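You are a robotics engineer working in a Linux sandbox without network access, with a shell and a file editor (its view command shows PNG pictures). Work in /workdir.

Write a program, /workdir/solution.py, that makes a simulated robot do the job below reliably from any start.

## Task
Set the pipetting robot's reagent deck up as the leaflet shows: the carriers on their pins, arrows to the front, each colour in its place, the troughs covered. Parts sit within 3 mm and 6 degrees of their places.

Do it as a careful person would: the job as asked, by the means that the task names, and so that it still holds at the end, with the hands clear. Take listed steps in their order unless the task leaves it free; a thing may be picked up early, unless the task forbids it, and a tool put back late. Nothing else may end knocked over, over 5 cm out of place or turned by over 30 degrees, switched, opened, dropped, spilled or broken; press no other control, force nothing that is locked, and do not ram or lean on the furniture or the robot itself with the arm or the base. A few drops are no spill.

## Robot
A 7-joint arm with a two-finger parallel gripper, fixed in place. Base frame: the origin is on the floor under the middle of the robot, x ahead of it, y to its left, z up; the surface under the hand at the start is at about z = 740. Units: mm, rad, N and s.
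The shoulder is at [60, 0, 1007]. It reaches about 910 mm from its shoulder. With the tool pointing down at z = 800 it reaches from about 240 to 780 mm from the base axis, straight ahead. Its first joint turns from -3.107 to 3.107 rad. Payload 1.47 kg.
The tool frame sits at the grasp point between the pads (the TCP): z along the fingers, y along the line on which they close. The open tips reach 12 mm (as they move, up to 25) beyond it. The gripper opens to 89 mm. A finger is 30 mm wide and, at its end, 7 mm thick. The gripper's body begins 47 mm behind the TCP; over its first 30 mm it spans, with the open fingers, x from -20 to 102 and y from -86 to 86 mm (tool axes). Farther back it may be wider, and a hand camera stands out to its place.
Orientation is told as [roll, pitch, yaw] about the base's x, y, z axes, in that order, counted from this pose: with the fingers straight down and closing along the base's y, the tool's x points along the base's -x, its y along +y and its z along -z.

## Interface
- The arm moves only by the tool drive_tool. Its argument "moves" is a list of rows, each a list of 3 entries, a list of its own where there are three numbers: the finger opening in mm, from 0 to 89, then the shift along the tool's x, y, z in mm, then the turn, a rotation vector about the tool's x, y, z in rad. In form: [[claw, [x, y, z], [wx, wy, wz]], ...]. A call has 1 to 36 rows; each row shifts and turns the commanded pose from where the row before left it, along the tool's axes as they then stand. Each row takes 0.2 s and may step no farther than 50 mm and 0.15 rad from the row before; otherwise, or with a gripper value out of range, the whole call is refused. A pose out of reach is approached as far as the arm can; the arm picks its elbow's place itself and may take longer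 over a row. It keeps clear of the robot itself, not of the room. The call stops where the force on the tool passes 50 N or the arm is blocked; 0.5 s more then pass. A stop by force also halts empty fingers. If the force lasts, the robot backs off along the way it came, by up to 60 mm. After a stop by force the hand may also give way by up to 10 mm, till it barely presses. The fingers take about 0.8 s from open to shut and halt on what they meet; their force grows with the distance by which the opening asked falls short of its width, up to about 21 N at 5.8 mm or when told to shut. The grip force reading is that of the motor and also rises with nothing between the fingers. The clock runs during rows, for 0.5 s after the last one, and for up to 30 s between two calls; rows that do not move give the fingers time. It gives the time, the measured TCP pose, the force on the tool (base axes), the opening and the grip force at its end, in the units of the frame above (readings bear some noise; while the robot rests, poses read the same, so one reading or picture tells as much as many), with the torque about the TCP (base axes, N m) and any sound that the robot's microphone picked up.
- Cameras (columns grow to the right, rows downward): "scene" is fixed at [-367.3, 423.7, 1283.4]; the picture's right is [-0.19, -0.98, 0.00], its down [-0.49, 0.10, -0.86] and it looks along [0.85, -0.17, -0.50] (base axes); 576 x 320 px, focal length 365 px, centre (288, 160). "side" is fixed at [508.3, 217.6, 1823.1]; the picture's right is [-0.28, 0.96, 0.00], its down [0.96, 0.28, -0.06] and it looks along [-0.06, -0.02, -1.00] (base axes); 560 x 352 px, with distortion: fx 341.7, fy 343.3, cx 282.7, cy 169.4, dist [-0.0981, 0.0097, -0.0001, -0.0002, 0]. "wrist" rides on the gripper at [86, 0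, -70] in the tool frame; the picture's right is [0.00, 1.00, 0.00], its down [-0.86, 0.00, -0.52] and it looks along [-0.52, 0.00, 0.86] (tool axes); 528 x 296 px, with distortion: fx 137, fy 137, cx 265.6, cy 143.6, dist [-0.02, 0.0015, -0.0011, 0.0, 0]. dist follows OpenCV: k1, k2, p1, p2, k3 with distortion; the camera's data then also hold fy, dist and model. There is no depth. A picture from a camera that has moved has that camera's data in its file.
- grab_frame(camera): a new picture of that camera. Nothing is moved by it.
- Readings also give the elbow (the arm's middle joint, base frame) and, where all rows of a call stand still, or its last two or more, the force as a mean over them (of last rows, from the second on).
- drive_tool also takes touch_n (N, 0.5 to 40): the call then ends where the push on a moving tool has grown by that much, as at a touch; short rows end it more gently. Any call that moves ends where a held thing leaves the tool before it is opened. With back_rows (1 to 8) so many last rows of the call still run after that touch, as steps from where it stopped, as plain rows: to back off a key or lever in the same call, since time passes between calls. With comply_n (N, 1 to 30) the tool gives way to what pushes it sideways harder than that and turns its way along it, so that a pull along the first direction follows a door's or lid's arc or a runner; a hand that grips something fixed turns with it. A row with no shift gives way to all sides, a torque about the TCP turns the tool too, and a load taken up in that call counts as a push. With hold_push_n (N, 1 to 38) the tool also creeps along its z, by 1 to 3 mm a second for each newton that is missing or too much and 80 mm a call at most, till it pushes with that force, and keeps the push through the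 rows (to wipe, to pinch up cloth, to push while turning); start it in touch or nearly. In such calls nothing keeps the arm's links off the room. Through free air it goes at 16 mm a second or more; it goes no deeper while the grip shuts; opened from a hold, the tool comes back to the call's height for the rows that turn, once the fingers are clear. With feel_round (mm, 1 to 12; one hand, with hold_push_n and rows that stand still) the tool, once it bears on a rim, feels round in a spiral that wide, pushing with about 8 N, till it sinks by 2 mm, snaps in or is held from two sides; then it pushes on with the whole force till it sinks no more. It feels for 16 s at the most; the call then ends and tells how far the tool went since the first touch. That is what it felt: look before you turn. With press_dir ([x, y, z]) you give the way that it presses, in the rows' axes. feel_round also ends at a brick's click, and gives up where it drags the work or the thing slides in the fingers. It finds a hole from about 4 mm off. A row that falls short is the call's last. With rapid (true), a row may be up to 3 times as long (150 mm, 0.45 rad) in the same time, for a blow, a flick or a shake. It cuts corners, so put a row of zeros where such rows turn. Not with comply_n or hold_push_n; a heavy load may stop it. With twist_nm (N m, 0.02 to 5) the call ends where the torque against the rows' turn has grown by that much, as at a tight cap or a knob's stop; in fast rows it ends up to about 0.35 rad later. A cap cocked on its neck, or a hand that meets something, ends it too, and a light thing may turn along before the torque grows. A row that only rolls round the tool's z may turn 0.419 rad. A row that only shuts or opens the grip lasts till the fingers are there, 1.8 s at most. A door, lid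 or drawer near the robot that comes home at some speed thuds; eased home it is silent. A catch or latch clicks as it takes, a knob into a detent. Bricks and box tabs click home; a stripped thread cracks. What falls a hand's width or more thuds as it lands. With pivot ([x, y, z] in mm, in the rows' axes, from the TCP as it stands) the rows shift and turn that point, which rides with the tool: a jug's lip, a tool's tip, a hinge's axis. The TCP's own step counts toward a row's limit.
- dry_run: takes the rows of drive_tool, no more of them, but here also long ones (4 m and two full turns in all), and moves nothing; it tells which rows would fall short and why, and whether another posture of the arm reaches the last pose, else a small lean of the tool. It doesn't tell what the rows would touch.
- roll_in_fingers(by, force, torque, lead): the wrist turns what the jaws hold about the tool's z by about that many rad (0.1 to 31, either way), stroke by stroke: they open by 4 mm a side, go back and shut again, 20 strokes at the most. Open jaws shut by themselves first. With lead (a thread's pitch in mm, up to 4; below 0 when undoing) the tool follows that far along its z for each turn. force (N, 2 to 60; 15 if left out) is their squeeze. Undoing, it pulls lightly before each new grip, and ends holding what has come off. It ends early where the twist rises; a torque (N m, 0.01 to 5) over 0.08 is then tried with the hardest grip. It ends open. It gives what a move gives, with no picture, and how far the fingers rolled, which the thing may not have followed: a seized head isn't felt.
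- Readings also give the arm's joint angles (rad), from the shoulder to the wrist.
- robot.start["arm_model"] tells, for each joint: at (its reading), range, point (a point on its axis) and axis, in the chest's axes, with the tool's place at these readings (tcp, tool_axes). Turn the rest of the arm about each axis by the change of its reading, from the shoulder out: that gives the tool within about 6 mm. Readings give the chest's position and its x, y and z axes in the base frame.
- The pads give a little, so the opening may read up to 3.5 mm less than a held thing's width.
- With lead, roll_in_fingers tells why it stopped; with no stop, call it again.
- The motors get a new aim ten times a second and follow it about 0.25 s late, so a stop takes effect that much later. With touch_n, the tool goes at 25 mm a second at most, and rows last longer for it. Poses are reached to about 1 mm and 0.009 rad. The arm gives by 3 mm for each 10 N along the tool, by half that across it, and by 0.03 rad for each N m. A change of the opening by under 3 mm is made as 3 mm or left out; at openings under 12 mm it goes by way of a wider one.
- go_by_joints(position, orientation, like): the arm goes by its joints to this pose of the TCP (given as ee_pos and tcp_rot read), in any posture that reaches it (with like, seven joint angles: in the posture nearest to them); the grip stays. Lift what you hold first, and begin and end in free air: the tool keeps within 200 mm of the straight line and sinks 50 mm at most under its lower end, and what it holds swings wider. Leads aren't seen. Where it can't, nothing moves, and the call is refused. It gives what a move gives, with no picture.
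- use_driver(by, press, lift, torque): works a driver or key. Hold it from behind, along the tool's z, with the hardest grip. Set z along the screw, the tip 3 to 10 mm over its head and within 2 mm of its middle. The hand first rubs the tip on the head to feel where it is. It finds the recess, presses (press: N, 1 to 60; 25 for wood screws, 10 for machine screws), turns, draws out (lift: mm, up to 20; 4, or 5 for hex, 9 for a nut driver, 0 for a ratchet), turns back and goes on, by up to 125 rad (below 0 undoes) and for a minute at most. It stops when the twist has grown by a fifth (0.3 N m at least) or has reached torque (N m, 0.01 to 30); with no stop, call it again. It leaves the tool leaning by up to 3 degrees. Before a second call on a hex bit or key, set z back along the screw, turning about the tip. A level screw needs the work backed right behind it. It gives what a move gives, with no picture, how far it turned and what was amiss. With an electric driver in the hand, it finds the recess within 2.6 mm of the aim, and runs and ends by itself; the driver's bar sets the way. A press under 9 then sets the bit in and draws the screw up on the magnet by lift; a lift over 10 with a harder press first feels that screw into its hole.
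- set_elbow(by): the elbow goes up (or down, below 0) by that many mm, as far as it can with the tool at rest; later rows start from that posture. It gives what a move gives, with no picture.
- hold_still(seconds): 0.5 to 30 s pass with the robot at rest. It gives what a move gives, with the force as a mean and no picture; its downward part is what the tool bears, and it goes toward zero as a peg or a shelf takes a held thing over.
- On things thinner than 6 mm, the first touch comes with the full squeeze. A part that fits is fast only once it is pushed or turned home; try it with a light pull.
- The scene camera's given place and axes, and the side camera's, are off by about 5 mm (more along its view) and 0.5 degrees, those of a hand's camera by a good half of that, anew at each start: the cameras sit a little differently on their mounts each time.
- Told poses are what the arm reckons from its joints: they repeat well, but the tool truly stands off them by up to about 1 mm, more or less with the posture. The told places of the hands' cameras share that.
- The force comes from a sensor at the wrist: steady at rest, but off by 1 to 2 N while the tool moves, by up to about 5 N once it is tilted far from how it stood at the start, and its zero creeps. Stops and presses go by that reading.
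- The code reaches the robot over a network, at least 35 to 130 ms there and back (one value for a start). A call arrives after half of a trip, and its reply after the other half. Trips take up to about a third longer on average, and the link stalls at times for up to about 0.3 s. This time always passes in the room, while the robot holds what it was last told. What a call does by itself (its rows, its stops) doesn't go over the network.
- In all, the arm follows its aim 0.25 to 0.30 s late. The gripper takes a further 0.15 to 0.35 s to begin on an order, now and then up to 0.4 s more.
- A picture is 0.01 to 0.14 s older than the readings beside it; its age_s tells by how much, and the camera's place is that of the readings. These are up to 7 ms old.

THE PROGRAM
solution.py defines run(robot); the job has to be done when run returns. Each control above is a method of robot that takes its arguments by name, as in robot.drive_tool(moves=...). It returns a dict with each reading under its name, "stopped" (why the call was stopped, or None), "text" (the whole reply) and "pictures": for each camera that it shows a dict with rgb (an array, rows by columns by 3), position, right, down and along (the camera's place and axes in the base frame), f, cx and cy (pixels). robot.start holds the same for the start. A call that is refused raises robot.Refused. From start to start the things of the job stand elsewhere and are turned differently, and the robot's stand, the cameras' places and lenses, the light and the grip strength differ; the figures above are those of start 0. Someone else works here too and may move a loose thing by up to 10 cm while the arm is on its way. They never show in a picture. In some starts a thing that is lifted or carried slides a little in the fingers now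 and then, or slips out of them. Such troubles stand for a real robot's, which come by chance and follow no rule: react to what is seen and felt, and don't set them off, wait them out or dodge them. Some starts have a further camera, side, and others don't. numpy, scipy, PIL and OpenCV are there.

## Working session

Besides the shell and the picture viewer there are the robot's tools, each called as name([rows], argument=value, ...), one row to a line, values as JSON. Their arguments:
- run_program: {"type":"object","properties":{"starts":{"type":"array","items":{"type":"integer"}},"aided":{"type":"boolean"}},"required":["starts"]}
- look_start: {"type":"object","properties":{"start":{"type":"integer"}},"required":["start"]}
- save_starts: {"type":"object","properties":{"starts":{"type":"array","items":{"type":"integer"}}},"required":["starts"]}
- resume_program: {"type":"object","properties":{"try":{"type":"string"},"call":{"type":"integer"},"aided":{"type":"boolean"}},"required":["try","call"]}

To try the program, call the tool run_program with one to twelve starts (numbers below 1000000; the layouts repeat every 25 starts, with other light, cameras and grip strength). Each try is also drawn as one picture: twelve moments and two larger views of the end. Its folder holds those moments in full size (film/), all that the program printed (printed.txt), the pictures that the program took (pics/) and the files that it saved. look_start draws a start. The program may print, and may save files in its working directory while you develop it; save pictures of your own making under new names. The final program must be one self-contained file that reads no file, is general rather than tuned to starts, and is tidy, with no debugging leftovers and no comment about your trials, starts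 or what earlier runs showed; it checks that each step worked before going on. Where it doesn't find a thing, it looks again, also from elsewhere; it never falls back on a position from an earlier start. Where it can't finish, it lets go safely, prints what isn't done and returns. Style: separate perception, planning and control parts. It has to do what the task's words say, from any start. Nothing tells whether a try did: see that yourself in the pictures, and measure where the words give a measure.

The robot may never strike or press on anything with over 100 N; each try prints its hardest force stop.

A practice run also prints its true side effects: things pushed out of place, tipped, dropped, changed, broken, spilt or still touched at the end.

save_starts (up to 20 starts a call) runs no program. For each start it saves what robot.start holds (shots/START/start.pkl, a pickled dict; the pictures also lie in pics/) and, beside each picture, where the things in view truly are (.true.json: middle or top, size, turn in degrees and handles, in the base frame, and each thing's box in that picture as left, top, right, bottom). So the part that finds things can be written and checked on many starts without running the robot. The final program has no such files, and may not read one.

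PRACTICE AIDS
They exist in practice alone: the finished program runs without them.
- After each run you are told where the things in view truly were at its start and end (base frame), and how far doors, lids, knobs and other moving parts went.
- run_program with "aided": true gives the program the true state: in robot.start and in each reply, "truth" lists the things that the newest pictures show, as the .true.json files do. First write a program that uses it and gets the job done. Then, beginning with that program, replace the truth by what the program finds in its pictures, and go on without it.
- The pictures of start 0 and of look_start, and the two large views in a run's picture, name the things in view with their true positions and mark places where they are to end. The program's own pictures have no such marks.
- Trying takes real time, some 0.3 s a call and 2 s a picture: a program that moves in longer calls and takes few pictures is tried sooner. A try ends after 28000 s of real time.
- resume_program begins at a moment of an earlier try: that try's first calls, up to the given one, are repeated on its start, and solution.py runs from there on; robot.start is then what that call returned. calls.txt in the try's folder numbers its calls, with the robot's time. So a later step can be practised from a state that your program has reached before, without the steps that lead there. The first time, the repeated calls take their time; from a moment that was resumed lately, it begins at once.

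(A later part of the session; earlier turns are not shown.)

```bash
cd /workdir && ls && wc -l src/* && cat build.sh final.sh tb.sh && diff -r src src_029
```

```text
build.sh
c22.pkl
c3.py
cal.pkl
col.pkl
col.py
col2.pkl
dev.py
ds.py
dv.py
ed.py
exlib.py
final.py
final.sh
ih.pkl
ih.py
ih.sh
ihs.py
ihv.py
k1.py
lf.py
lf2.py
lf3.py
lib.py
m1.py
m2.py
meas.py
mk_ih.py
mv.py
note.py
o1.txt
o2.txt
o3_after.txt
o3_before.txt
o8a.txt
o8b.txt
o9.txt
p1.py
p10.py
p11.py
p2.py
p3.py
p4.py
p5.py
p6.py
p7.py
p8.py
p9.py
pics
q1.py
q10.py
q11.py
q12.py
q13.py
q14.py
q15.py
q16.py
q17.py
q18.py
q19.py
q2.py
q20.py
q21.py
q22.py
q23.py
q24.py
q25.py
q26.py
q27.py
q28.py
q29.py
q3.py
q30.py
q31.py
q4.py
q5.py
q6.py
q7.py
q8.py
q9.py
r1.py
r2.py
r3.sh
reh.py
rl.py
runs
sab.py
shots
sm.py
solution.py
solution_016.py
solution_final_a.py
src
src_012
src_013
src_016
src_021
src_024
src_029
start0
sv.py
t1.py
t2.py
t3.py
t4.py
t5.py
t6.py
t7.py
t8.py
t9.py
tab.py
tb.sh
tum.py
v
x1.py
   19 src/a_head.py
  132 src/b_geom.py
  283 src/c_kit.py
   85 src/d_body.py
  574 src/e_perception.py
  349 src/f_planning.py
   69 src/g_control.py
  371 src/h_job.py
 1882 total
#!/bin/bash
# ./build.sh [extra dev file] -> solution.py ; ./build.sh lib -> lib.py
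cd /workdir
if [ "$1" = lib ]; then cat src/*.py note.py > lib.py; else cat src/*.py $1 > solution.py; fi
#!/bin/bash
# final.sh OUT : the program without dev notes, with two blank lines before each section
cd /workdir
cat src/*.py | grep -v '^ *note(' | python3 -c "
import sys,re
s=sys.stdin.read()
s=re.sub(r'\n+(# =====[^\n]*)\n+(?=class|def|@)',r'\n\n\n\1\n\n',s)
s=re.sub(r'\n+(# =====[^\n]*)\n+',r'\n\n\n\1\n\n',s)
sys.stdout.write(s.rstrip()+'\n')" > $1
#!/bin/bash
# tb.sh "PLANS expr"
cd /workdir; (cat dev.py; python3 -c "import sys;print(open('tum.py').read().replace('PLANS_HERE',sys.argv[1]))" "$1") > /tmp/ds.py; ./build.sh /tmp/ds.py; python3 -c "import ast;ast.parse(open('solution.py').read())"
diff -r src/c_kit.py src_029/c_kit.py
55c55
<         self.edges, self.details, self.mouth, self.slants = np.zeros((0, 4, 3)), None, None, ()
---
>         self.edges, self.details, self.slants = np.zeros((0, 4, 3)), None, ()
98,102d97
<     def hollow(self, inner, rim, z):
<         """Open the top face: the mouth's outline, and the line that runs round on the middle of its rim."""
<         self.mouth = at_height(walk(rim, 3)[0], z)
<         return self.mark(inner, z)
< 
160c155
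<     return Shape(5).prism(outline(28, 58), 0, 40, colour).hollow(outline(22, 52), outline(25, 55), 40)
---
>     return Shape(5).prism(outline(28, 58), 0, 40, colour).mark(outline(22, 52), 40)
191c186
<     return Shape(5).prism(outline(38), 0, 54, "grey").hollow(outline(33.2), outline(35.6), 54)
---
>     return Shape(5).prism(outline(38), 0, 54, "grey").mark(outline(33.2), 54)
256,257c251,252
<         middle = self.shape.holds[0].frame[:3, 3]
<         return [pose(middle, axis * np.pi) @ pose(-middle) for axis in ((X, Y, Z) if self.symmetry == 1 else [X])]
---
>         axes = {0: [X], 1: [X, Y, Z], 2: []}[self.symmetry]
>         return [pose(self.shape.middle, axis * np.pi) @ pose(-self.shape.middle) for axis in axes]
diff -r src/e_perception.py src_029/e_perception.py
19d18
< SHADE = 0.35                    # by how much the logarithm of the brightness drops within a mouth, at least
113c112
<     def colours_at(self, points, solids=()):
---
>     def colours_at(self, points):
115c114
<         return self.sample(self.pixels(carry(self.inward, points))[0][None])[0, self.sees(points, solids)]
---
>         return self.sample(self.pixels(carry(self.inward, points))[0][None])[0, self.sees(points)]
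356,372d354
< def hollowness(shape, T, views, solids):
<     """How surely the pictures show a mouth where a pose has it: above zero for shade within a lighter rim,
<     below zero for a plain face, and zero if that face is out of sight.
<     """
<     total = 0.0
<     for view in views:
<         sight = view.eye - carry(T, shape.mouth.mean(0))
<         slant = unit(sight) @ T[:3, 2]
<         rim = view.colours_at(carry(T, shape.mouth), solids)
<         within = view.colours_at(carry(T, np.vstack([shape.mouth * [k, k, 1] for k in (0.2, 0.45, 0.7)])), solids)
<         if slant > 0.22 and min(len(rim), len(within) / 3) > 0.6 * len(shape.mouth):
<             shade = np.log(np.median(rim.sum(1)) / np.percentile(within.sum(1), 20))
<             note('shade', slant, norm(sight), shade)
<             total += np.clip(shade - SHADE, -SHADE, SHADE) * (slant / norm(sight)) ** 2
<     return total
< 
< 
503c485
<         if best is not None:
---
>         if best is not None and part.flips:
509,510d490
<         if best is not None and part.shape.mouth is not None:
<             best = max(best, best @ part.flips[0], key=lambda T: hollowness(part.shape, T, views, solids))
diff -r src/h_job.py src_029/h_job.py
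127,129d126
<                 if abs(part.pose[2, 2]) < 0.3:
<                     views = self.end_views(part, reach, views)
<                     bench.find(part, views, part.middle)
133,138d129
< 
<     def end_views(self, part, reach, taken):
<         """Add pictures of a lying part's top and foot, which tell the one from the other."""
<         turn = np.arctan2(part.pose[1, 2], part.pose[0, 2]) - self.planner.bearing(part.middle)
<         wishes = [(wrap(turn), -0.5), (wrap(turn + np.pi), -0.5)]
<         return self.views_of(carry(part.pose, part.shape.corners), reach, wishes, taken)
```

```bash
cd /workdir && cp solution_final_a.py solution.py && cat src/a_head.py src/b_geom.py src/c_kit.py src/d_body.py
```

```text
"""Set up the pipetting robot's reagent deck as its leaflet shows.

The hand camera is calibrated on the deck plate and surveys the bench.  Then each
part in turn is looked at closely, gripped, measured again in the fingers, lowered
into its place under force watch and checked.  A part that lies on its side, upside
down or at the edge of reach is first set down on a free spot and gripped anew.

Sections: geometry, the kit, the robot's body, perception, planning, control, the job.
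Units are mm, rad and N.  Poses are 4 x 4 matrices in the robot's base frame.
"""
import copy
import itertools
from dataclasses import dataclass
from functools import cache, cached_property

import cv2
import numpy as np
from scipy.spatial.transform import Rotation


# ======================================================================== geometry

X, Y, Z = np.eye(3)


def pose(place=(0, 0, 0), turn=(0, 0, 0)):
    """The pose with this origin and this rotation (a vector or a matrix)."""
    turn = np.asarray(turn, float)
    out = np.eye(4)
    out[:3, :3] = turn if turn.ndim == 2 else cv2.Rodrigues(turn)[0]
    out[:3, 3] = place
    return out


def poses(places, turns):
    """A stack of poses from rows of origins and rotation matrices."""
    out = np.tile(np.eye(4), (len(turns), 1, 1))
    out[:, :3, :3], out[:, :3, 3] = turns, places
    return out


def matrices(vectors):
    """Rotation matrices from rows of rotation vectors."""
    return Rotation.from_rotvec(vectors).as_matrix()


def spin(vector):
    """The pose that only turns, by this rotation vector."""
    return pose(turn=vector)


def inverse(T):
    return pose(-T[:3, :3].T @ T[:3, 3], T[:3, :3].T)


def carry(T, points):
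    """Points of a frame as they lie outside it; a stack of poses gives a stack of results."""
    points = np.asarray(points, float)
    origin = T[..., :3, 3] if points.ndim == 1 or T.ndim == 2 else T[:, None, :3, 3]
    return points @ np.swapaxes(T[..., :3, :3], -1, -2) + origin


def shifted(T, by):
    return pose(by) @ T


def turn_between(A, B):
    """The rotation vector, in the base's axes, that turns pose A into pose B."""
    return Rotation.from_matrix(B[:3, :3] @ A[:3, :3].T).as_rotvec()


def blend(A, B, share):
    """The pose at this share of the straight way from A to B."""
    turn = spin(share * turn_between(A, B))[:3, :3]
    return pose(A[:3, 3] + share * (B[:3, 3] - A[:3, 3]), turn @ A[:3, :3])


def norm(vectors):
    return np.linalg.norm(vectors, axis=-1)


def unit(vectors):
    return vectors / (norm(vectors)[..., None] + 1e-12)


def distance(A, B):
    return norm(A[:3, 3] - B[:3, 3])


def wrap(angle):
    return (angle + np.pi) % (2 * np.pi) - np.pi


def tilt(T):
    """The angle between a pose's z axis and the vertical."""
    return np.arccos(np.clip(T[2, 2], -1, 1))


def in_batches(function, stack, size):
    """Apply a function to a long stack bit by bit, which spares memory."""
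    return np.concatenate([function(stack[first:first + size]) for first in range(0, max(1, len(stack)), size)])


class Solid:
    """A box, or a cylinder about its own z, with the given half sizes."""

    def __init__(self, frame, half, is_round=False):
        self.frame, self.half, self.is_round = frame, np.asarray(half, float), is_round
        self.radius = norm(self.half)

    @classmethod
    def between(cls, xs, ys, zs, is_round=False):
        spans = np.array([xs, ys, zs], float)
        return cls(pose(spans.mean(1)), abs(spans[:, 1] - spans[:, 0]) / 2, is_round)

    def moved(self, T):
        return Solid(T @ self.frame, self.half, self.is_round)

    def local(self, points):
        return (points - self.frame[:3, 3]) @ self.frame[:3, :3]

    def gap(self, points):
        """The signed distance of points from the surface."""
        q = abs(self.local(points))
        if self.is_round:
            q = np.stack([norm(q[..., :2]), q[..., 2]], -1) - self.half[1:]
        else:
            q = q - self.half
        return norm(np.maximum(q, 0)) + np.minimum(q.max(-1), 0)

    def crossing(self, starts, ends, margin=0.0):
        """At which share of the way each line enters the solid, grown by the margin; inf if never."""
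        start, half = self.local(starts), self.half + margin
        ray = self.local(ends) - start + 1e-9
        low, high = (-half - start) / ray, (half - start) / ray
        enter, leave = np.minimum(low, high).max(-1), np.maximum(low, high).min(-1)
        if self.is_round:
            a, b, c = ((u[..., :2] * v[..., :2]).sum(-1) for u, v in ((ray, ray), (ray, start), (start, start)))
            root = np.sqrt(np.maximum(b * b - a * (c - half[0] ** 2), 0))
            enter, leave = np.maximum(enter, (-b - root) / a), np.minimum(leave, (-b + root) / a)
        return np.where((enter < leave) & (leave > 0), enter, np.inf)

    def surface(self, step):
        """Points that cover the surface, about a step apart."""
        ticks = [np.linspace(-1, 1, int(np.ceil(2 * h / step)) + 1) for h in self.half]
        grid = np.stack(np.meshgrid(*ticks), -1).reshape(-1, 3)
        grid = grid[abs(grid).max(1) == 1]
        if self.is_round:
            grid[:, :2] = unit(grid[:, :2]) * abs(grid[:, :2]).max(1, keepdims=True)
        return carry(self.frame, grid * self.half)



# ========================================================================= the kit

TABLE = 740.0                        # the bench top in the base frame
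BOARD, PLATE = 8.0, 22.5             # the tops of the kit's board and deck plate above the bench
LANES, PIN = (-82, 0, 82), 76.5      # the pins stand at these x, and at y = -PIN and +PIN
CARRIER, POCKET = 20.0, 15.0         # a carrier's height and the depth of its pockets


def outline(width, length=None, corner=0.0, at=(0, 0)):
    """An anticlockwise rectangle with rounded corners; without a length, a circle."""
    if length is None:
        length, corner = width, width / 2
    angles = (np.arange(24 if corner else 4) + 0.5) * np.pi / (12 if corner else 2)
    out = np.stack([np.cos(angles), np.sin(angles)], 1)
    return at + np.sign(out) * (np.array([width, length]) / 2 - corner) + 1.004 * corner * out


def at_height(points, z):
    return np.column_stack([points, np.broadcast_to(z, len(points))])


def between(low, high, step):
    """The middles of equal stretches, each about a step long."""
    count = max(1, round((high - low) / step))
    return low + (np.arange(count) + 0.5) * (high - low) / count


def walk(polygon, step):
    """Evenly spaced points round a polygon, and its direction at each."""
    sides = np.roll(polygon, -1, 0) - polygon
    ends = np.cumsum(norm(sides))
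    way = between(0, ends[-1], min(step, ends[-1] / 6))
    side = np.searchsorted(ends, way)
    along = unit(sides[side])
    return polygon[side] + sides[side] - (ends[side] - way)[:, None] * along, along


def is_within(polygon, points):
    contour = polygon.astype(np.float32)
    return np.array([cv2.pointPolygonTest(contour, tuple(p[:2]), False) > 0 for p in points], bool)


class Shape:
    """A thing's solids, visible edges and coloured skin.  Its origin is the middle of its foot.

    An edge row holds a point, a direction and the normals of the two faces that meet there.
    A skin row holds a point and a normal.  The details are a further shape that helps a close fit
    but is too fine to search by.  The slants are the angles at which a thing without flat sides rests.
    """

    def __init__(self, step):
        self.step, self.solids, self.skin = step, [], {}
        self.edges, self.details, self.mouth, self.slants = np.zeros((0, 4, 3)), None, None, ()

    def add_edges(self, *columns):
        self.edges = np.vstack([self.edges, np.stack(np.broadcast_arrays(*columns), 1)])

    def add_skin(self, colour, points, normals):
        rows = np.stack(np.broadcast_arrays(points, normals), 1)
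        self.skin[colour] = np.vstack([self.skin.get(colour, rows[:0]), rows])

    def blank(self, polygon, z):
        """Take the skin off a patch of a level face."""
        for colour, rows in self.skin.items():
            self.skin[colour] = rows[~(is_within(polygon, rows[:, 0]) & (rows[:, 0, 2] == z))]
        return self

    def prism(self, polygon, bottom, top, colour, rims=(-1, 1)):
        """Add an upright prism; rims names its visible ends, -1 below and 1 above."""
        (x0, y0), (x1, y1) = polygon.min(0), polygon.max(0)
        is_round = len(polygon) > 4 and np.ptp(norm(polygon - polygon.mean(0))) < 0.01
        self.solids.append(Solid.between((x0, x1), (y0, y1), (bottom, top), is_round))
        points, along = walk(polygon, self.step)
        along = at_height(along, 0)
        grid = np.array(list(itertools.product(between(x0, x1, self.step), between(y0, y1, self.step))))
        self.blank(polygon, bottom)
        for side in rims:
            z = top if side > 0 else bottom
            self.add_edges(at_height(points, z), along, side * Z, np.cross(along, Z))
            self.add_skin(colour, at_height(grid[is_within(polygon, grid)], z), side * Z)
        walls = np.cross(at_height(unit(np.roll(polygon, -1, 0) - polygon), 0), Z)
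        for z in between(bottom, top, self.step):
            self.add_edges(at_height(polygon, z), Z, walls, np.roll(walls, 1, 0))
            self.add_skin(colour, at_height(points, z), np.cross(along, Z))
        return self

    def mark(self, polygon, z, side=1, colour=None):
        """Draw an outline on an upper or lower face: a hole's rim or a printed sign."""
        points, along = walk(polygon, self.step)
        self.add_edges(at_height(points, z), at_height(along, 0), side * Z, side * Z)
        self.blank(polygon, z)
        if colour:
            self.add_skin(colour, at_height([polygon.mean(0)], z), side * Z)
        return self

    def hollow(self, inner, rim, z):
        """Open the top face: the mouth's outline, and the line that runs round on the middle of its rim."""
        self.mouth = at_height(walk(rim, 3)[0], z)
        return self.mark(inner, z)

    def moved(self, T):
        out = Shape(self.step)
        out.solids = [solid.moved(T) for solid in self.solids]
        out.edges = self.edges @ T[:3, :3].T
        out.edges[:, 0] += T[:3, 3]
        for colour, rows in self.skin.items():
            out.add_skin(colour, carry(T, rows[:, 0]), rows[:, 1] @ T[:3, :3].T)
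        return out

    def with_edges_along(self, direction):
        out = copy.copy(self.in_detail)
        out.edges = out.edges[abs(out.edges[:, 1] @ direction) > 0.6]
        return out

    @cached_property
    def in_detail(self):
        out = copy.copy(self)
        if self.details is not None:
            out.edges, out.skin = np.vstack([self.edges, self.details.edges]), self.skin | self.details.skin
        return out

    @cached_property
    def holds(self):
        """The solids by which the thing may be gripped."""
        return self.solids[:1]

    @cached_property
    def hull(self):
        return np.vstack([solid.surface(self.step) for solid in self.solids])

    @cached_property
    def corners(self):
        """Few points that still tell where the shape touches the ground."""
        return np.vstack([solid.surface(max(12, self.size.max() / 8)) for solid in self.solids])

    @cached_property
    def size(self):
        return np.ptp(self.hull, axis=0)

    @cached_property
    def middle(self):
        return self.hull.min(0) + self.size / 2


def carrier_shape(width, colour, ink, pockets):
    """A bar with a hole for a pin at each end, two arrows at its front (-y) and pockets."""
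    shape = Shape(6).prism(outline(width, 174, 4), 0, CARRIER, colour)
    for y, bore in ((-PIN, 6.7), (PIN, 9.7)):
        shape.mark(outline(bore, at=(0, y)), CARRIER).mark(outline(bore, at=(0, y)), 0, -1)
    for x in (-11, 11):
        shape.mark(np.array([(x - 4.5, -75.3), (x, -84), (x + 4.5, -75.3)]), CARRIER, colour=ink)
    for pocket in pockets:
        shape.mark(pocket, CARRIER)
    return shape


def trough_shape(colour):
    return Shape(5).prism(outline(28, 58), 0, 40, colour).hollow(outline(22, 52), outline(25, 55), 40)


def lid_shape():
    """A plug, a plate and a handle."""
    shape = Shape(4).prism(outline(21, 51), 0, 7.5, "orange", rims=(-1,))
    shape.prism(outline(28, 58), 7.5, 10, "orange").prism(outline(12, 28), 10, 23, "orange", rims=(1,))
    shape.holds, shape.slants = shape.solids, np.radians([65, 121.6, 90])
    return shape


def vial_shape(colour):
    """A foot, a body with a white label round it and a cap."""
    shape = Shape(4).prism(outline(14), 0, 2, colour, rims=())
    shape.prism(outline(16), 2, 25, colour, rims=(-1,)).prism(outline(16.2), 25, 35, "white")
    shape.prism(outline(16), 35, 47, colour, rims=()).prism(outline(17.6), 47, 59, colour, rims=(1,))
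    shape.holds = [Solid.between((-8.8, 8.8), (-8.8, 8.8), (2, 59), True)]
    return shape


def rack_shape():
    """A block with a field of tips on it; the outer ones show well."""
    shape = Shape(5).prism(outline(44, 58), 0, 35.5, "purple").blank(outline(36, 54), 35.5)
    shape.solids.append(Solid.between((-17, 17), (-26, 26), (35.5, 46)))
    shape.details = Shape(5)
    for spot in itertools.product((-13.5, 13.5), np.linspace(-22.5, 22.5, 6)):
        shape.details.prism(outline(7.4, at=spot), 37, 46, "tips", rims=(1,)).mark(outline(3.3, at=spot), 46)
    return shape


def cup_shape():
    return Shape(5).prism(outline(38), 0, 54, "grey").hollow(outline(33.2), outline(35.6), 54)


def deck_shape(with_board):
    """The deck plate with its pins and the storage rack beside it; y runs toward the back."""
    shape = Shape(12)
    if with_board:
        shape.prism(outline(820, 270, at=(0, -15)), 0, BOARD, "board", rims=(1,))
    shape.prism(outline(250, 200), BOARD, PLATE - 0.5, "plate", rims=(1,))
    shape.prism(outline(170, 34, 4, at=(249, -110)), BOARD, 24, "white", rims=(1,))
    for x in (181.5, 226.5, 271.5, 316.5):
        shape.mark(outline(17, at=(x, -110)), 24)
    shape.solids += [Solid.between((x - 4, x + 4), (y - 4, y + 4), (BOARD, 35), True)
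                     for x in LANES for y in (-PIN, PIN)]
    return shape


def leaflet_shape():
    """A sheet that leans back on a strut; the origin is the middle of its lower edge."""
    shape = Shape(10).prism(outline(420, 297, at=(0, 148.5)), -2, 0, "white", rims=(1,))
    shape = shape.moved(pose((0, 0, 2), X * np.radians(62)))
    shape.solids += [Solid.between((-210, 210), (0, 193), (0, 3))]
    return shape


UPRIGHT, UPSIDE_DOWN = np.eye(4), spin(Y * np.pi)
ON_SIDE, ON_END = [spin(Y * np.pi / 2), spin(-Y * np.pi / 2)], [spin(X * np.pi / 2), spin(-X * np.pi / 2)]


@dataclass(eq=False)
class Part:
    """A loose part, and its place: on the deck or on the part that bears it."""
    name: str
    shape: Shape
    colour: str
    seat: tuple                     # where its foot belongs, in the frame of what bears it
    bearer: "Part" = None
    symmetry: int = 2               # how many turns about its z axis look alike; 0 if round
    depth: float = POCKET           # how far it sinks into its place
    pose: np.ndarray = None         # where it was last seen or put
    is_seated: bool = False

    @property
    def can_be_seated(self):
        return self.bearer is None or self.bearer.is_seated

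    @property
    def middle(self):
        return carry(self.pose, self.shape.middle)

    @property
    def stances(self):
        """The ways in which it can lie on a level top, from upright to upside down."""
        lying = ON_END[::self.symmetry] + ON_SIDE[::self.symmetry] if self.symmetry else ON_END[:1]
        return [UPRIGHT, *([spin(Y * slant) for slant in self.shape.slants] or lying), UPSIDE_DOWN]

    @property
    def twins(self):
        """The turns about its z axis that leave it looking the same."""
        count = self.symmetry or 24
        return poses((0, 0, 0), matrices(np.outer(np.arange(count) * 2 * np.pi / count, Z)))

    @property
    def flips(self):
        """The half turns that change its looks but hardly its outline."""
        middle = self.shape.holds[0].frame[:3, 3]
        return [pose(middle, axis * np.pi) @ pose(-middle) for axis in ((X, Y, Z) if self.symmetry == 1 else [X])]

    @property
    def solids(self):
        return [solid.moved(self.pose) for solid in self.shape.solids]


def leaflet_steps():
    """The parts in the order of the leaflet's steps, each with its place."""
    floor = CARRIER - POCKET
    trough_ys = {"white": -35, "brown": 35}
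    vial_ys = {"red": -54, "yellow": -18, "green": 18, "blue": 54}
    rack_y, cup_y = -34, 40
    kinds = [("trough carrier", 40, "black", "white", [outline(29.3, 59.3, at=(0, y)) for y in trough_ys.values()]),
             ("vial carrier", 34, "white", "ink", [outline(17, at=(0, y)) for y in vial_ys.values()]),
             ("tip carrier", 56, "teal", "white", [outline(45.3, 59.3, at=(0, rack_y)), outline(39, at=(0, cup_y))])]
    carriers = [Part(name, carrier_shape(width, colour, ink, pockets), colour, (x, 0, PLATE), symmetry=1, depth=11)
                for x, (name, width, colour, ink, pockets) in zip(LANES, kinds)]
    troughs = [Part(f"{colour} trough", trough_shape(colour), colour, (0, y, floor), carriers[0])
               for colour, y in trough_ys.items()]
    lids = [Part(f"lid of the {trough.name}", lid_shape(), "orange", (0, 0, 32.5), trough, depth=7.5)
            for trough in troughs]
    vials = [Part(f"{colour} vial", vial_shape(colour), colour, (0, y, floor), carriers[1], symmetry=0)
             for colour, y in vial_ys.items()]
    return carriers + troughs + lids + vials + [
        Part("used tip cup", cup_shape(), "grey", (0, cup_y, floor), carriers[2], symmetry=0),
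        Part("tip rack", rack_shape(), "purple", (0, rack_y, floor), carriers[2])]

# ================================================================ the robot's body

FULL_OPENING = 89.0
FINGERS_DOWN = np.diag([-1.0, 1.0, -1.0])


def tip_reach(opening):
    """How far the fingertips stand out beyond the TCP; they swing on 55 mm links."""
    return np.sqrt(55.0 ** 2 - (opening / 2 - 9) ** 2) - 30


def finger_solids(opening):
    face, tip = opening / 2, tip_reach(opening)
    links = [(15.5, 0, 7.5, tip - 7, tip), (15.5, 0, 14.3, tip - 38, tip - 7),
             (15.5, 2, 23, tip - 52, tip - 38), (11, 0, 42, -95, tip - 50)]
    return [Solid.between((-x, x), (side * (face + y0), side * (face + y1)), (z0, z1))
            for side in (-1, 1) for x, y0, y1, z0, z1 in links]


HAND_SOLIDS = [Solid.between((-22, 22), (-53, 53), (-77, -45)),
               Solid.between((-60, 38), (-53, 53), (-150, -77)),
               Solid.between((-46, 46), (-46, 46), (-380, -150), True)]
CAMERA_SOLIDS = [Solid.between((72, 120), (-16, 16), (-106, -58)),
                 Solid.between((38, 80), (-8, 8), (-132, -80))]


def tool_pose(place, heading, lean=0.0):
    """Fingers down with the camera toward the heading, then leant about the closing line.

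    A lean above zero brings the fingertips toward the camera's side.
    """
    return pose(place, (spin(Z * (heading + np.pi)) @ pose(turn=FINGERS_DOWN) @ spin(Y * lean))[:3, :3])


class Kinematics:
    """The arm in its plain posture: elbow up, in the plane of shoulder and wrist."""

    FREE, SPARE = [0, 1, 3, 4, 5, 6], np.array([0.1] * 6 + [0.2])

    def __init__(self, start):
        model = start["arm_model"]
        chest = pose(start["chest position"], np.transpose(start["chest axes"]))
        self.at, self.limits = np.array(model["at"]), np.array(model["range"])
        self.points = carry(chest, model["point"])
        self.axes = unit(np.array(model["axis"]) @ chest[:3, :3].T)
        self.tool = chest @ pose(model["tcp"], np.transpose(model["tool_axes"]))
        self.shoulder = self.points[0]

    def forward(self, joints):
        """Tool poses, and the joints' points and axes, for rows of joint angles."""
        T = np.tile(np.eye(4), (len(joints), 1, 1))
        points, axes = [], []
        for point, axis, angle in zip(self.points, self.axes, (joints - self.at).T):
            points.append(T[:, :3, :3] @ point + T[:, :3, 3])
            axes.append(T[:, :3, :3] @ axis)
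            link = np.tile(np.eye(4), (len(joints), 1, 1))
            link[:, :3, :3] = Rotation.from_rotvec(angle[:, None] * axis).as_matrix()
            link[:, :3, 3] = point - link[:, :3, :3] @ point
            T = T @ link
        return T @ self.tool, np.stack(points, 1), np.stack(axes, 1)

    def solve(self, goals):
        """Joint angles for tool poses, and whether each is reached with room to spare."""
        goals = np.asarray(goals)
        wrist = goals[:, :3, 3] - 250 * goals[:, :3, 2] - self.shoulder
        bearing = np.arctan2(wrist[:, 1], wrist[:, 0])
        closing = np.arctan2(-goals[:, 0, 1], goals[:, 1, 1])
        joints = np.tile([0, 0.1, 0, 2.0, 0, 1.1, 0], (len(goals), 1))
        joints[:, 0], joints[:, 6] = bearing, wrap(bearing - closing - np.pi)
        for _ in range(25):
            T, points, axes = self.forward(joints)
            turn = Rotation.from_matrix(goals[:, :3, :3] @ T[:, :3, :3].transpose(0, 2, 1))
            miss = np.hstack([(goals - T)[:, :3, 3] / 300, turn.as_rotvec()])
            if abs(miss).max() < 1e-3:
                break
            slope = np.dstack([np.cross(axes, T[:, None, :3, 3] - points) / 300, axes])[:, self.FREE]
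            step = np.linalg.solve(slope @ slope.transpose(0, 2, 1) + 2e-3 * np.eye(6),
                                   slope @ miss[..., None])[..., 0]
            joints[:, self.FREE] += step / np.maximum(1, abs(step).max(1, keepdims=True) / 0.5)
        joints[:, 6] = wrap(joints[:, 6])
        inside = (joints > self.limits[:, 0] + self.SPARE) & (joints < self.limits[:, 1] - self.SPARE)
        bent = joints[:, 3] > 0.65
        return joints, (abs(miss).max(1) < 5e-3) & inside.all(1) & bent
```

```bash
cd /workdir && cat src/e_perception.py | head -330
```

```text
# ====================================================================== perception

# Red less green and blue less green as shares of the sum, how far they spread, and the range
# of the brightness's logarithm, all with the deck plate as white.
COLOURS = {
    "black": (0, 0.01, 0.04, -3, -0.7), "ink": (0, -0.01, 0.06, -3, -0.15),
    "grey": (0, 0.005, 0.035, -1.3, -0.1), "plate": (0, 0, 0.06, -0.3, 0.35),
    "white": (0.012, -0.015, 0.035, -0.5, 2), "board": (-0.055, 0.075, 0.05, -1, -0.1),
    "teal": (-0.19, 0.01, 0.07, -1.6, 0.1), "orange": (0.26, -0.135, 0.065, -1, 1),
    "brown": (0.14, -0.08, 0.055, -2, -0.45), "red": (0.32, -0.005, 0.08, -1.5, 1),
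    "yellow": (0.08, -0.26, 0.085, -1.4, 1), "green": (-0.24, -0.15, 0.095, -1.7, 1),
    "blue": (-0.1, 0.22, 0.06, -1.6, 1), "purple": (0.075, 0.2, 0.065, -1.4, 1),
    "tips": (0.01, -0.01, 0.06, -1.5, 2)}
SATURATION = (0.75, 1.35)       # how much paler or deeper a colour may look in gloss and shade
ENOUGH = np.array([0.42, 0.27, 12])     # the least colour match, edge match and number of edges
LENIENT = 0.6                   # the share of that which does where a part is expected
SHADE = 0.35                    # by how much the logarithm of the brightness drops within a mouth, at least
NUDGE = 130.0                   # how far from its last place a part is looked for at first


class View:
    """A picture of the hand camera, freed of distortion, with the maps drawn from it."""

    def __init__(self, picture, tool, opening):
        self.f, self.centre = picture["f"], np.array([picture["cx"], picture["cy"]]) - 0.5
        square = np.array([[self.f, 0, self.centre[0]], [0, self.f, self.centre[1]], [0, 0, 1]])
        lens = square.copy()
        lens[1, 1] = picture.get("fy", self.f)
        self.size = np.array(picture["rgb"].shape[1::-1])
        grid = cv2.initUndistortRectifyMap(lens, np.array(picture.get("dist", [0.0] * 5)), None, square,
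                                           tuple(self.size), cv2.CV_32FC1)
        self.rgb = cv2.remap(picture["rgb"].astype(np.float32), *grid, cv2.INTER_CUBIC,
                             borderMode=cv2.BORDER_REPLICATE)
        axes = Rotation.from_matrix(np.transpose([picture["right"], picture["down"], picture["along"]]))
        self.told = pose(picture["position"], axes.as_matrix())
        self.tool, self.opening = tool, opening
        self.hand = [solid.moved(tool) for solid in finger_solids(opening) + HAND_SOLIDS[:1]]
        self.correct(np.eye(4), np.percentile(self.rgb, 85, axis=(0, 1)))

    def correct(self, mount, white):
        """Take on the camera's true place on its mount and its white balance."""
        self.frame, self.white, self.maps = self.told @ mount, white, {}
        self.eye, self.inward = self.frame[:3, 3], inverse(self.frame)
        return self

    def pixels(self, points):
        """Project points given in the camera's frame; tell which fall into the picture."""
        depth = points[..., 2:]
        uv = self.f * points[..., :2] / np.maximum(depth, 1) + self.centre
        return uv, (depth[..., 0] > 10) & ((uv > 3) & (uv < self.size - 4)).all(-1)

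    def sees(self, points, solids=()):
        """Which points are in the picture and hidden neither by the hand nor by the solids."""
        seen = self.pixels(carry(self.inward, points))[1]
        for group, margin in ((self.hand, 0.5), (solids, -0.4)):
            for solid in group:
                seen[seen] = solid.crossing(self.eye, points[seen], margin) >= 1
        return seen

    @cached_property
    def is_open(self):
        """The pixels that the hand does not cover."""
        mask = np.ones(self.size[::-1], np.uint8)
        for solid in self.hand:
            uv = self.pixels(carry(inverse(self.told), solid.surface(100)))[0]
            cv2.fillConvexPoly(mask, cv2.convexHull(uv.round().astype(np.int32)), 0)
        return cv2.erode(mask, np.ones((5, 5))) > 0

    def rays(self, uv):
        return at_height((uv - self.centre) / self.f, 1) @ self.frame[:3, :3].T

    def evidence(self, colour, blur):
        """How well each pixel fits a colour; for None, its edge strength along the doubled angle.

        The maps of the edges and of the last two colours are kept.
        """
        maps = self.maps[colour] = self.maps.pop(colour, {})
        for stale in [name for name in self.maps if name][:-2]:
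            del self.maps[stale]
        if blur not in maps:
            spread = cv2.GaussianBlur(self._colour_map(*COLOURS[colour]) if colour else self._edge_map(), (0, 0), blur)
            if colour is None:
                spread *= (0.4 + blur) / np.maximum(1, (0.4 + blur) * cv2.magnitude(*cv2.split(spread)))[..., None]
            maps[blur] = spread.astype(np.float16)
        return maps[blur]

    def _colour_map(self, red, blue, spread, darkest, brightest):
        r, g, b = cv2.split(np.maximum(cv2.GaussianBlur(self.rgb, (0, 0), 0.7), 0) / self.white.astype(np.float32))
        total = r + g + b + 0.15
        r, b, light = (r - g) / total, (b - g) / total, np.log(total / 3)
        depth = np.clip((r * red + b * blue) / (red ** 2 + blue ** 2 + 1e-9), *SATURATION)
        off = ((r - depth * red) ** 2 + (b - depth * blue) ** 2) / spread ** 2
        off += ((light - np.clip(light, darkest, brightest)) / 0.15) ** 2
        return 1 / (1 + off ** 2)

    def _edge_map(self):
        smooth = cv2.GaussianBlur(self.rgb, (0, 0), 0.9)
        across, down = (cv2.Sobel(smooth, -1, *order) / 4 for order in ((1, 0), (0, 1)))
        xx, yy, xy = ((a * b).sum(-1) for a, b in ((across, across), (down, down), (across, down)))
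        scale = cv2.dilate(xx + yy, np.ones((3, 3))) + self.faint(smooth.mean(-1)) ** 2
        return (np.dstack([xx - yy, 2 * xy]) / scale[..., None]).astype(np.float32)

    def faint(self, brightness):
        """The contrast at which an edge counts by half."""
        return 0.06 * brightness + 0.03 * self.white.mean()

    def sample(self, uv):
        uv = uv.astype(np.float32)
        return cv2.remap(self.rgb, uv[..., 0], uv[..., 1], cv2.INTER_LINEAR, borderMode=cv2.BORDER_REPLICATE)

    def colours_at(self, points, solids=()):
        """The colours of those of the points that are in sight."""
        return self.sample(self.pixels(carry(self.inward, points))[0][None])[0, self.sees(points, solids)]


def facing(points, normals, eyes):
    """The cosine between each face's normal and the way to each eye."""
    squares = (eyes ** 2).sum(-1)[..., None] - 2 * eyes @ points.T + (points ** 2).sum(1)
    return (eyes @ normals.T - (points * normals).sum(1)) / np.sqrt(squares + 1)


def showing(edges, eyes):
    """Which edges show from each eye: marks and creases on faces toward it, smooth edges in outline."""
    first, second = (facing(edges[:, 0], edges[:, i], eyes) for i in (2, 3))
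    bend = (edges[:, 2] * edges[:, 3]).sum(1)
    return np.where((bend > 0.7) & (bend < 0.999), first * second < 0,
                    np.maximum(first, second) > np.where(bend > 0.7, 0.4, 0.15))


def trace(shape, T, view, reach, solids):
    """Look across a shape's edges for the picture's edges, up to reach pixels away.

    Gives the edge points and their gradients (pixels a mm) in the camera's frame,
    how far off the picture's edge lies from each, and how distinct that is (0 to 1).
    """
    edges = shape.in_detail.edges
    edges = edges[showing(edges, carry(inverse(T), view.eye))]
    edges = edges[view.sees(carry(T, edges[:, 0]), [s.moved(T) for s in shape.solids] + solids)]
    points, along = carry(view.inward @ T, edges[:, 0]), edges[:, 1] @ (view.inward @ T)[:3, :3].T
    if not len(points):
        return points, points, np.zeros(0), np.zeros(0)
    plane = np.cross(points, along)
    plane /= norm(plane[:, :2])[:, None] + 1e-9
    normal, steps = plane[:, None, :2], np.arange(-reach - 1, reach + 1.01, 0.25)
    line = view.pixels(points)[0][:, None] + steps[:, None] * normal
    profile = np.mean([view.sample(line + k * normal[..., ::-1] * [1, -1]) for k in (-1, 0, 1)], axis=0)
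    rise, steps = norm(profile[:, 6:] - profile[:, :-6]), steps[4:-4]
    before, here, after = rise[:, :-2], rise[:, 1:-1], rise[:, 2:]
    peaks = here * ((here >= before) & (here > after))
    best = np.arange(len(points)), np.argmax(peaks * np.exp(-0.6 * (steps / reach) ** 2), 1)
    bend = np.minimum(before - 2 * here + after, -1e-6)
    offset = steps[best[1]] + np.clip(0.125 * ((before - after) / bend)[best], -0.25, 0.25)
    faint = view.faint(profile.mean((1, 2)))
    return points, plane * view.f / points[:, 2:], offset, peaks[best] ** 2 / (peaks[best] ** 2 + faint ** 2)


def fit(shape, start, views, slack, solids=(), reaches=(4, 3, 2, 1.5), axes=np.eye(3), mount=None):
    """Move a shape's pose until its edges lie on those of the pictures.

    slack tells how far the pose is expected to be off, along and about the given axes.
    Given a mount, the camera's place on it is fitted too, and comes back with the pose.
    """
    slack = np.r_[slack, np.repeat([3, 0.006], 3) * (mount is not None)] + 1e-6
    T, middle, change = start, carry(start, shape.middle), np.zeros(12)
    for reach in reaches:
        rows, offsets, weights = [], [], []
        for view in views:
            points, slope, offset, weight = trace(shape, T, view, reach, list(solids))
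            lever, outward = (carry(view.frame, points) - middle) @ axes, slope @ view.inward[:3, :3] @ axes
            rows.append(np.hstack([outward, np.cross(lever, outward), -slope, -np.cross(points, slope)]))
            offsets.append(offset)
            weights.append(weight)
        rows, offsets, weights = np.vstack(rows), np.concatenate(offsets), np.concatenate(weights)
        step = np.zeros(12)
        for scale in reach * np.array([1, 0.5, 0.3, 0.3]):
            pull = rows.T * (weights / (1 + ((offsets - rows @ step) / scale) ** 2))
            step = np.linalg.solve(pull @ rows + np.diag(slack ** -2), pull @ offsets - change / slack ** 2)
        change += step
        T = pose(middle + axes @ change[:3], axes @ change[3:6]) @ shifted(start, -middle)
        if mount is not None:
            for view in views:
                view.correct(mount @ pose(change[6:9], change[9:]), view.white)
    return T if mount is None else (T, mount @ pose(change[6:9], change[9:]))


def matches(shape, guesses, views, blur, thin=1, solids=None):
    """How well each of many poses fits the pictures: in colour and in edges, both 0 to 1,
    and how many edges it shows.  Lengthwise and crosswise edges must both be there.
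    """
    edges = shape.edges[np.random.default_rng(0).permutation(len(shape.edges))[::thin]]
    lengthwise = abs(edges[:, 1, shape.size.argmax()]) > 0.99
    kinds = [rows for rows in (edges[lengthwise], edges[~lengthwise]) if len(rows)]
    layers = [(1 + i, None, rows) for i, rows in enumerate(kinds)]
    layers += [(0, colour, rows[::thin * (1 + len(rows) // 150)]) for colour, rows in shape.skin.items()]
    sums, counts, shown = np.zeros((3, 1 + len(kinds), len(guesses)))
    for view in views:
        frames = view.inward @ guesses
        eyes = -np.einsum("nji,nj->ni", frames[:, :3, :3], frames[:, :3, 3])
        weight = np.minimum(1, 200 / norm(eyes - shape.middle)) ** 3
        for group, colour, rows in layers:
            guess, row = np.nonzero(facing(rows[:, 0], rows[:, 1], eyes) > 0.25 if colour else showing(rows, eyes))
            points = carry(frames, rows[:, 0])[guess, row]
            uv, seen = view.pixels(points)
            column, line = np.rint(uv * seen[:, None]).astype(int).T
            seen &= view.is_open[line, column] if solids is None else view.sees(carry(view.frame, points), solids)
            value = view.evidence(colour, blur)[line, column].astype(float)
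            if not colour:
                along = np.einsum("nij,nj->ni", frames[guess, :3, :3], rows[row, 1])
                x, y = unit(along[:, :2] - points[:, :2] * (along[:, 2:] / points[:, 2:])).T
                value = value[:, 0] * (y * y - x * x) - value[:, 1] * 2 * x * y
            sums[group] += weight * np.bincount(guess, value * seen, len(guesses))
            number = np.bincount(guess, seen, len(guesses))
            counts[group] += weight * number
            shown[group] = np.maximum(shown[group], number)
    means = sums / (counts + 3 / thin)
    edge = 1 / (1 / np.maximum(means[1:] + 0.1, 0.01)).mean(0) - 0.1
    return means[0], edge, shown[1:].sum(0)


def rate(shape, guesses, views, blur, thin=1, solids=None):
    """One figure to rank poses by: of two equal fits, the one that explains more edges wins."""
    colour, edge, shown = matches(shape, guesses, views, blur, thin, solids)
    return colour * (edge + 0.05) * np.sqrt(shown)


def settle(shape, guesses, ground):
    """Lower or lift poses until the shape rests on the ground."""
    def lifts(batch):
        corners = carry(batch, shape.corners)
        return (ground(corners) - corners[..., 2]).max(1)

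    guesses[:, 2, 3] += in_batches(lifts, guesses, 1000)
    return guesses


def propose(shape, colour, stances, views, ground, region, count, rng):
    """Poses that lay a level edge of the shape along an edge, near its colour, in a picture."""
    rays, weights = [], []
    for view in views:
        edge = view.evidence(None, 1).astype(np.float32)
        strength = norm(edge)
        is_ridge = (strength > 0.4) & (strength > 0.85 * cv2.dilate(strength, np.ones((3, 3))))
        weight = (is_ridge & view.is_open) * view.evidence(colour, 2)
        line, column = np.nonzero(weight > 0.05)
        angle = np.arctan2(edge[line, column, 1], edge[line, column, 0]) / 2
        uv = np.stack([column, line], 1)
        ray, beside = view.rays(uv), view.rays(uv + np.stack([-np.sin(angle), np.cos(angle)], 1))
        way = (TABLE + 25 - view.eye[2]) / np.minimum(ray[:, 2], -1e-3)
        keep = region(view.eye + way[:, None] * ray)
        rays.append(np.stack(np.broadcast_arrays(view.eye, ray, np.cross(ray, beside)), 1)[keep])
        weights.append((weight[line, column] / np.maximum(way, 200))[keep])
    rays, weights = np.vstack(rays), np.concatenate(weights).astype(float)
    if not len(rays):
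        return np.zeros((0, 4, 4))
    guesses = []
    for stance in stances:
        lying = shape.moved(stance)
        level = lying.edges[(abs(lying.edges[:, 1, 2]) < 0.01) & (lying.edges[:, 2:, 2].max(1) > 0.4)]
        share = count // 2 if stance is stances[0] else count // (2 * len(stances) - 2)
        eye, ray, plane = rays[rng.choice(len(rays), share, p=weights / weights.sum())].transpose(1, 0, 2)
        point, along = level[rng.integers(len(level), size=share), :2].transpose(1, 0, 2)
        yaw = np.arctan2(plane[:, 0], -plane[:, 1]) - np.arctan2(along[:, 1], along[:, 0])
        turns = matrices(np.outer(yaw + np.pi * rng.integers(2, size=share), Z))
        origin = eye + ray * (TABLE + 25 - eye[:, 2:]) / ray[:, 2:]
        for _ in range(2):
            height = ground(origin) + point[:, 2] - lying.hull[:, 2].min()
            origin = eye + ray * ((height - eye[:, 2]) / ray[:, 2])[:, None] - np.einsum("nij,nj->ni", turns, point)
        guesses.append(poses(origin, turns) @ stance)
    guesses = np.vstack(guesses)
    return settle(shape, guesses[region(carry(guesses, shape.middle))], ground)


def leaders(spots, scores, count):
    """Pick the best, but with a handicap for each better one that lies near."""
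    best = np.argsort(-scores)[:600]
    rivals = np.tril(norm(spots[best, None] - spots[best]) < 30, -1).sum(1)
    return best[np.argsort(-scores[best] / (1 + rivals / count) ** 2)[:count]]


def search(shape, colour, stances, views, ground, region, count, rng):
    """The few poses within a region that match the pictures best, by breeding good guesses."""
    guesses = propose(shape, colour, stances, views, ground, region, count, rng)
    if not len(guesses):
        return []
    lever, stretch = shape.size.max() / 2, np.clip(shape.size / 60, 0.7, 3)
    scores = in_batches(lambda batch: rate(shape, batch, views, 2.5, 3), guesses, 2000)
    for keep, scatter, blur, thin in ((80, 6, 2.5, 3), (40, 4, 2.5, 3), (24, 3, 1.5, 2), (12, 2, 1, 2), (8, 1.2, 1, 1)):
        guesses = guesses[leaders(carry(guesses, shape.middle), scores, keep)]
        brood = np.repeat(guesses, 24, 0)
        noise = rng.normal(size=(len(brood), 6)) * scatter * (np.arange(len(brood)) % 24 > 0)[:, None]
        noise[:, 3:5] *= 2 * (len(stances) > 1) * (rng.random((len(brood), 1)) < 0.3)
        middles = carry(brood, shape.middle) + np.einsum("nij,nj->ni", brood[:, :3, :3], noise[:, :3] * stretch)
        brood = poses(middles, matrices(noise[:, 3:] / lever) @ brood[:, :3, :3]) @ pose(-shape.middle)
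        brood = settle(shape, brood, ground)
        scores = rate(shape, brood, views, blur, thin).reshape(-1, 24)
        guesses, scores = brood[scores.argmax(1) + 24 * np.arange(len(scores))], scores.max(1)
    return list(guesses[np.argsort(-scores)])


class Relief:
    """A map of heights over the bench in 1 mm cells, laid along the deck's axes."""

    CORNER, CELLS = np.array([-750, -450]), np.array([1500, 1000])

    def __init__(self, deck, heights=None):
        self.deck = deck
        self.heights = np.full(self.CELLS, deck[2, 3], np.float32) if heights is None else heights

    def cells(self, points):
        spots = (points[..., :2] - self.deck[:2, 3]) @ self.deck[:2, :2] - self.CORNER
        return np.clip(np.rint(spots).astype(int), 0, self.CELLS - 1)

    def __call__(self, points):
        cells = self.cells(points)
        return self.heights[cells[..., 0], cells[..., 1]]

    def plus(self, solids):
        """The map with these solids standing on it."""
        heights = self.heights.copy()
        for solid in solids:
            cells = self.cells(Solid(solid.frame, solid.half).surface(1e4))
            (x0, y0), (x1, y1) = cells.min(0), cells.max(0) + 1
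            floor = carry(self.deck, at_height(np.mgrid[x0:x1, y0:y1].reshape(2, -1).T + self.CORNER, 0))
            top = floor[:, 2] + 500 * (1 - solid.crossing(floor + 500 * Z, floor))
            heights[x0:x1, y0:y1] = np.maximum(heights[x0:x1, y0:y1], top.reshape(x1 - x0, -1))
        return Relief(self.deck, heights)

    def widened(self, by):
```

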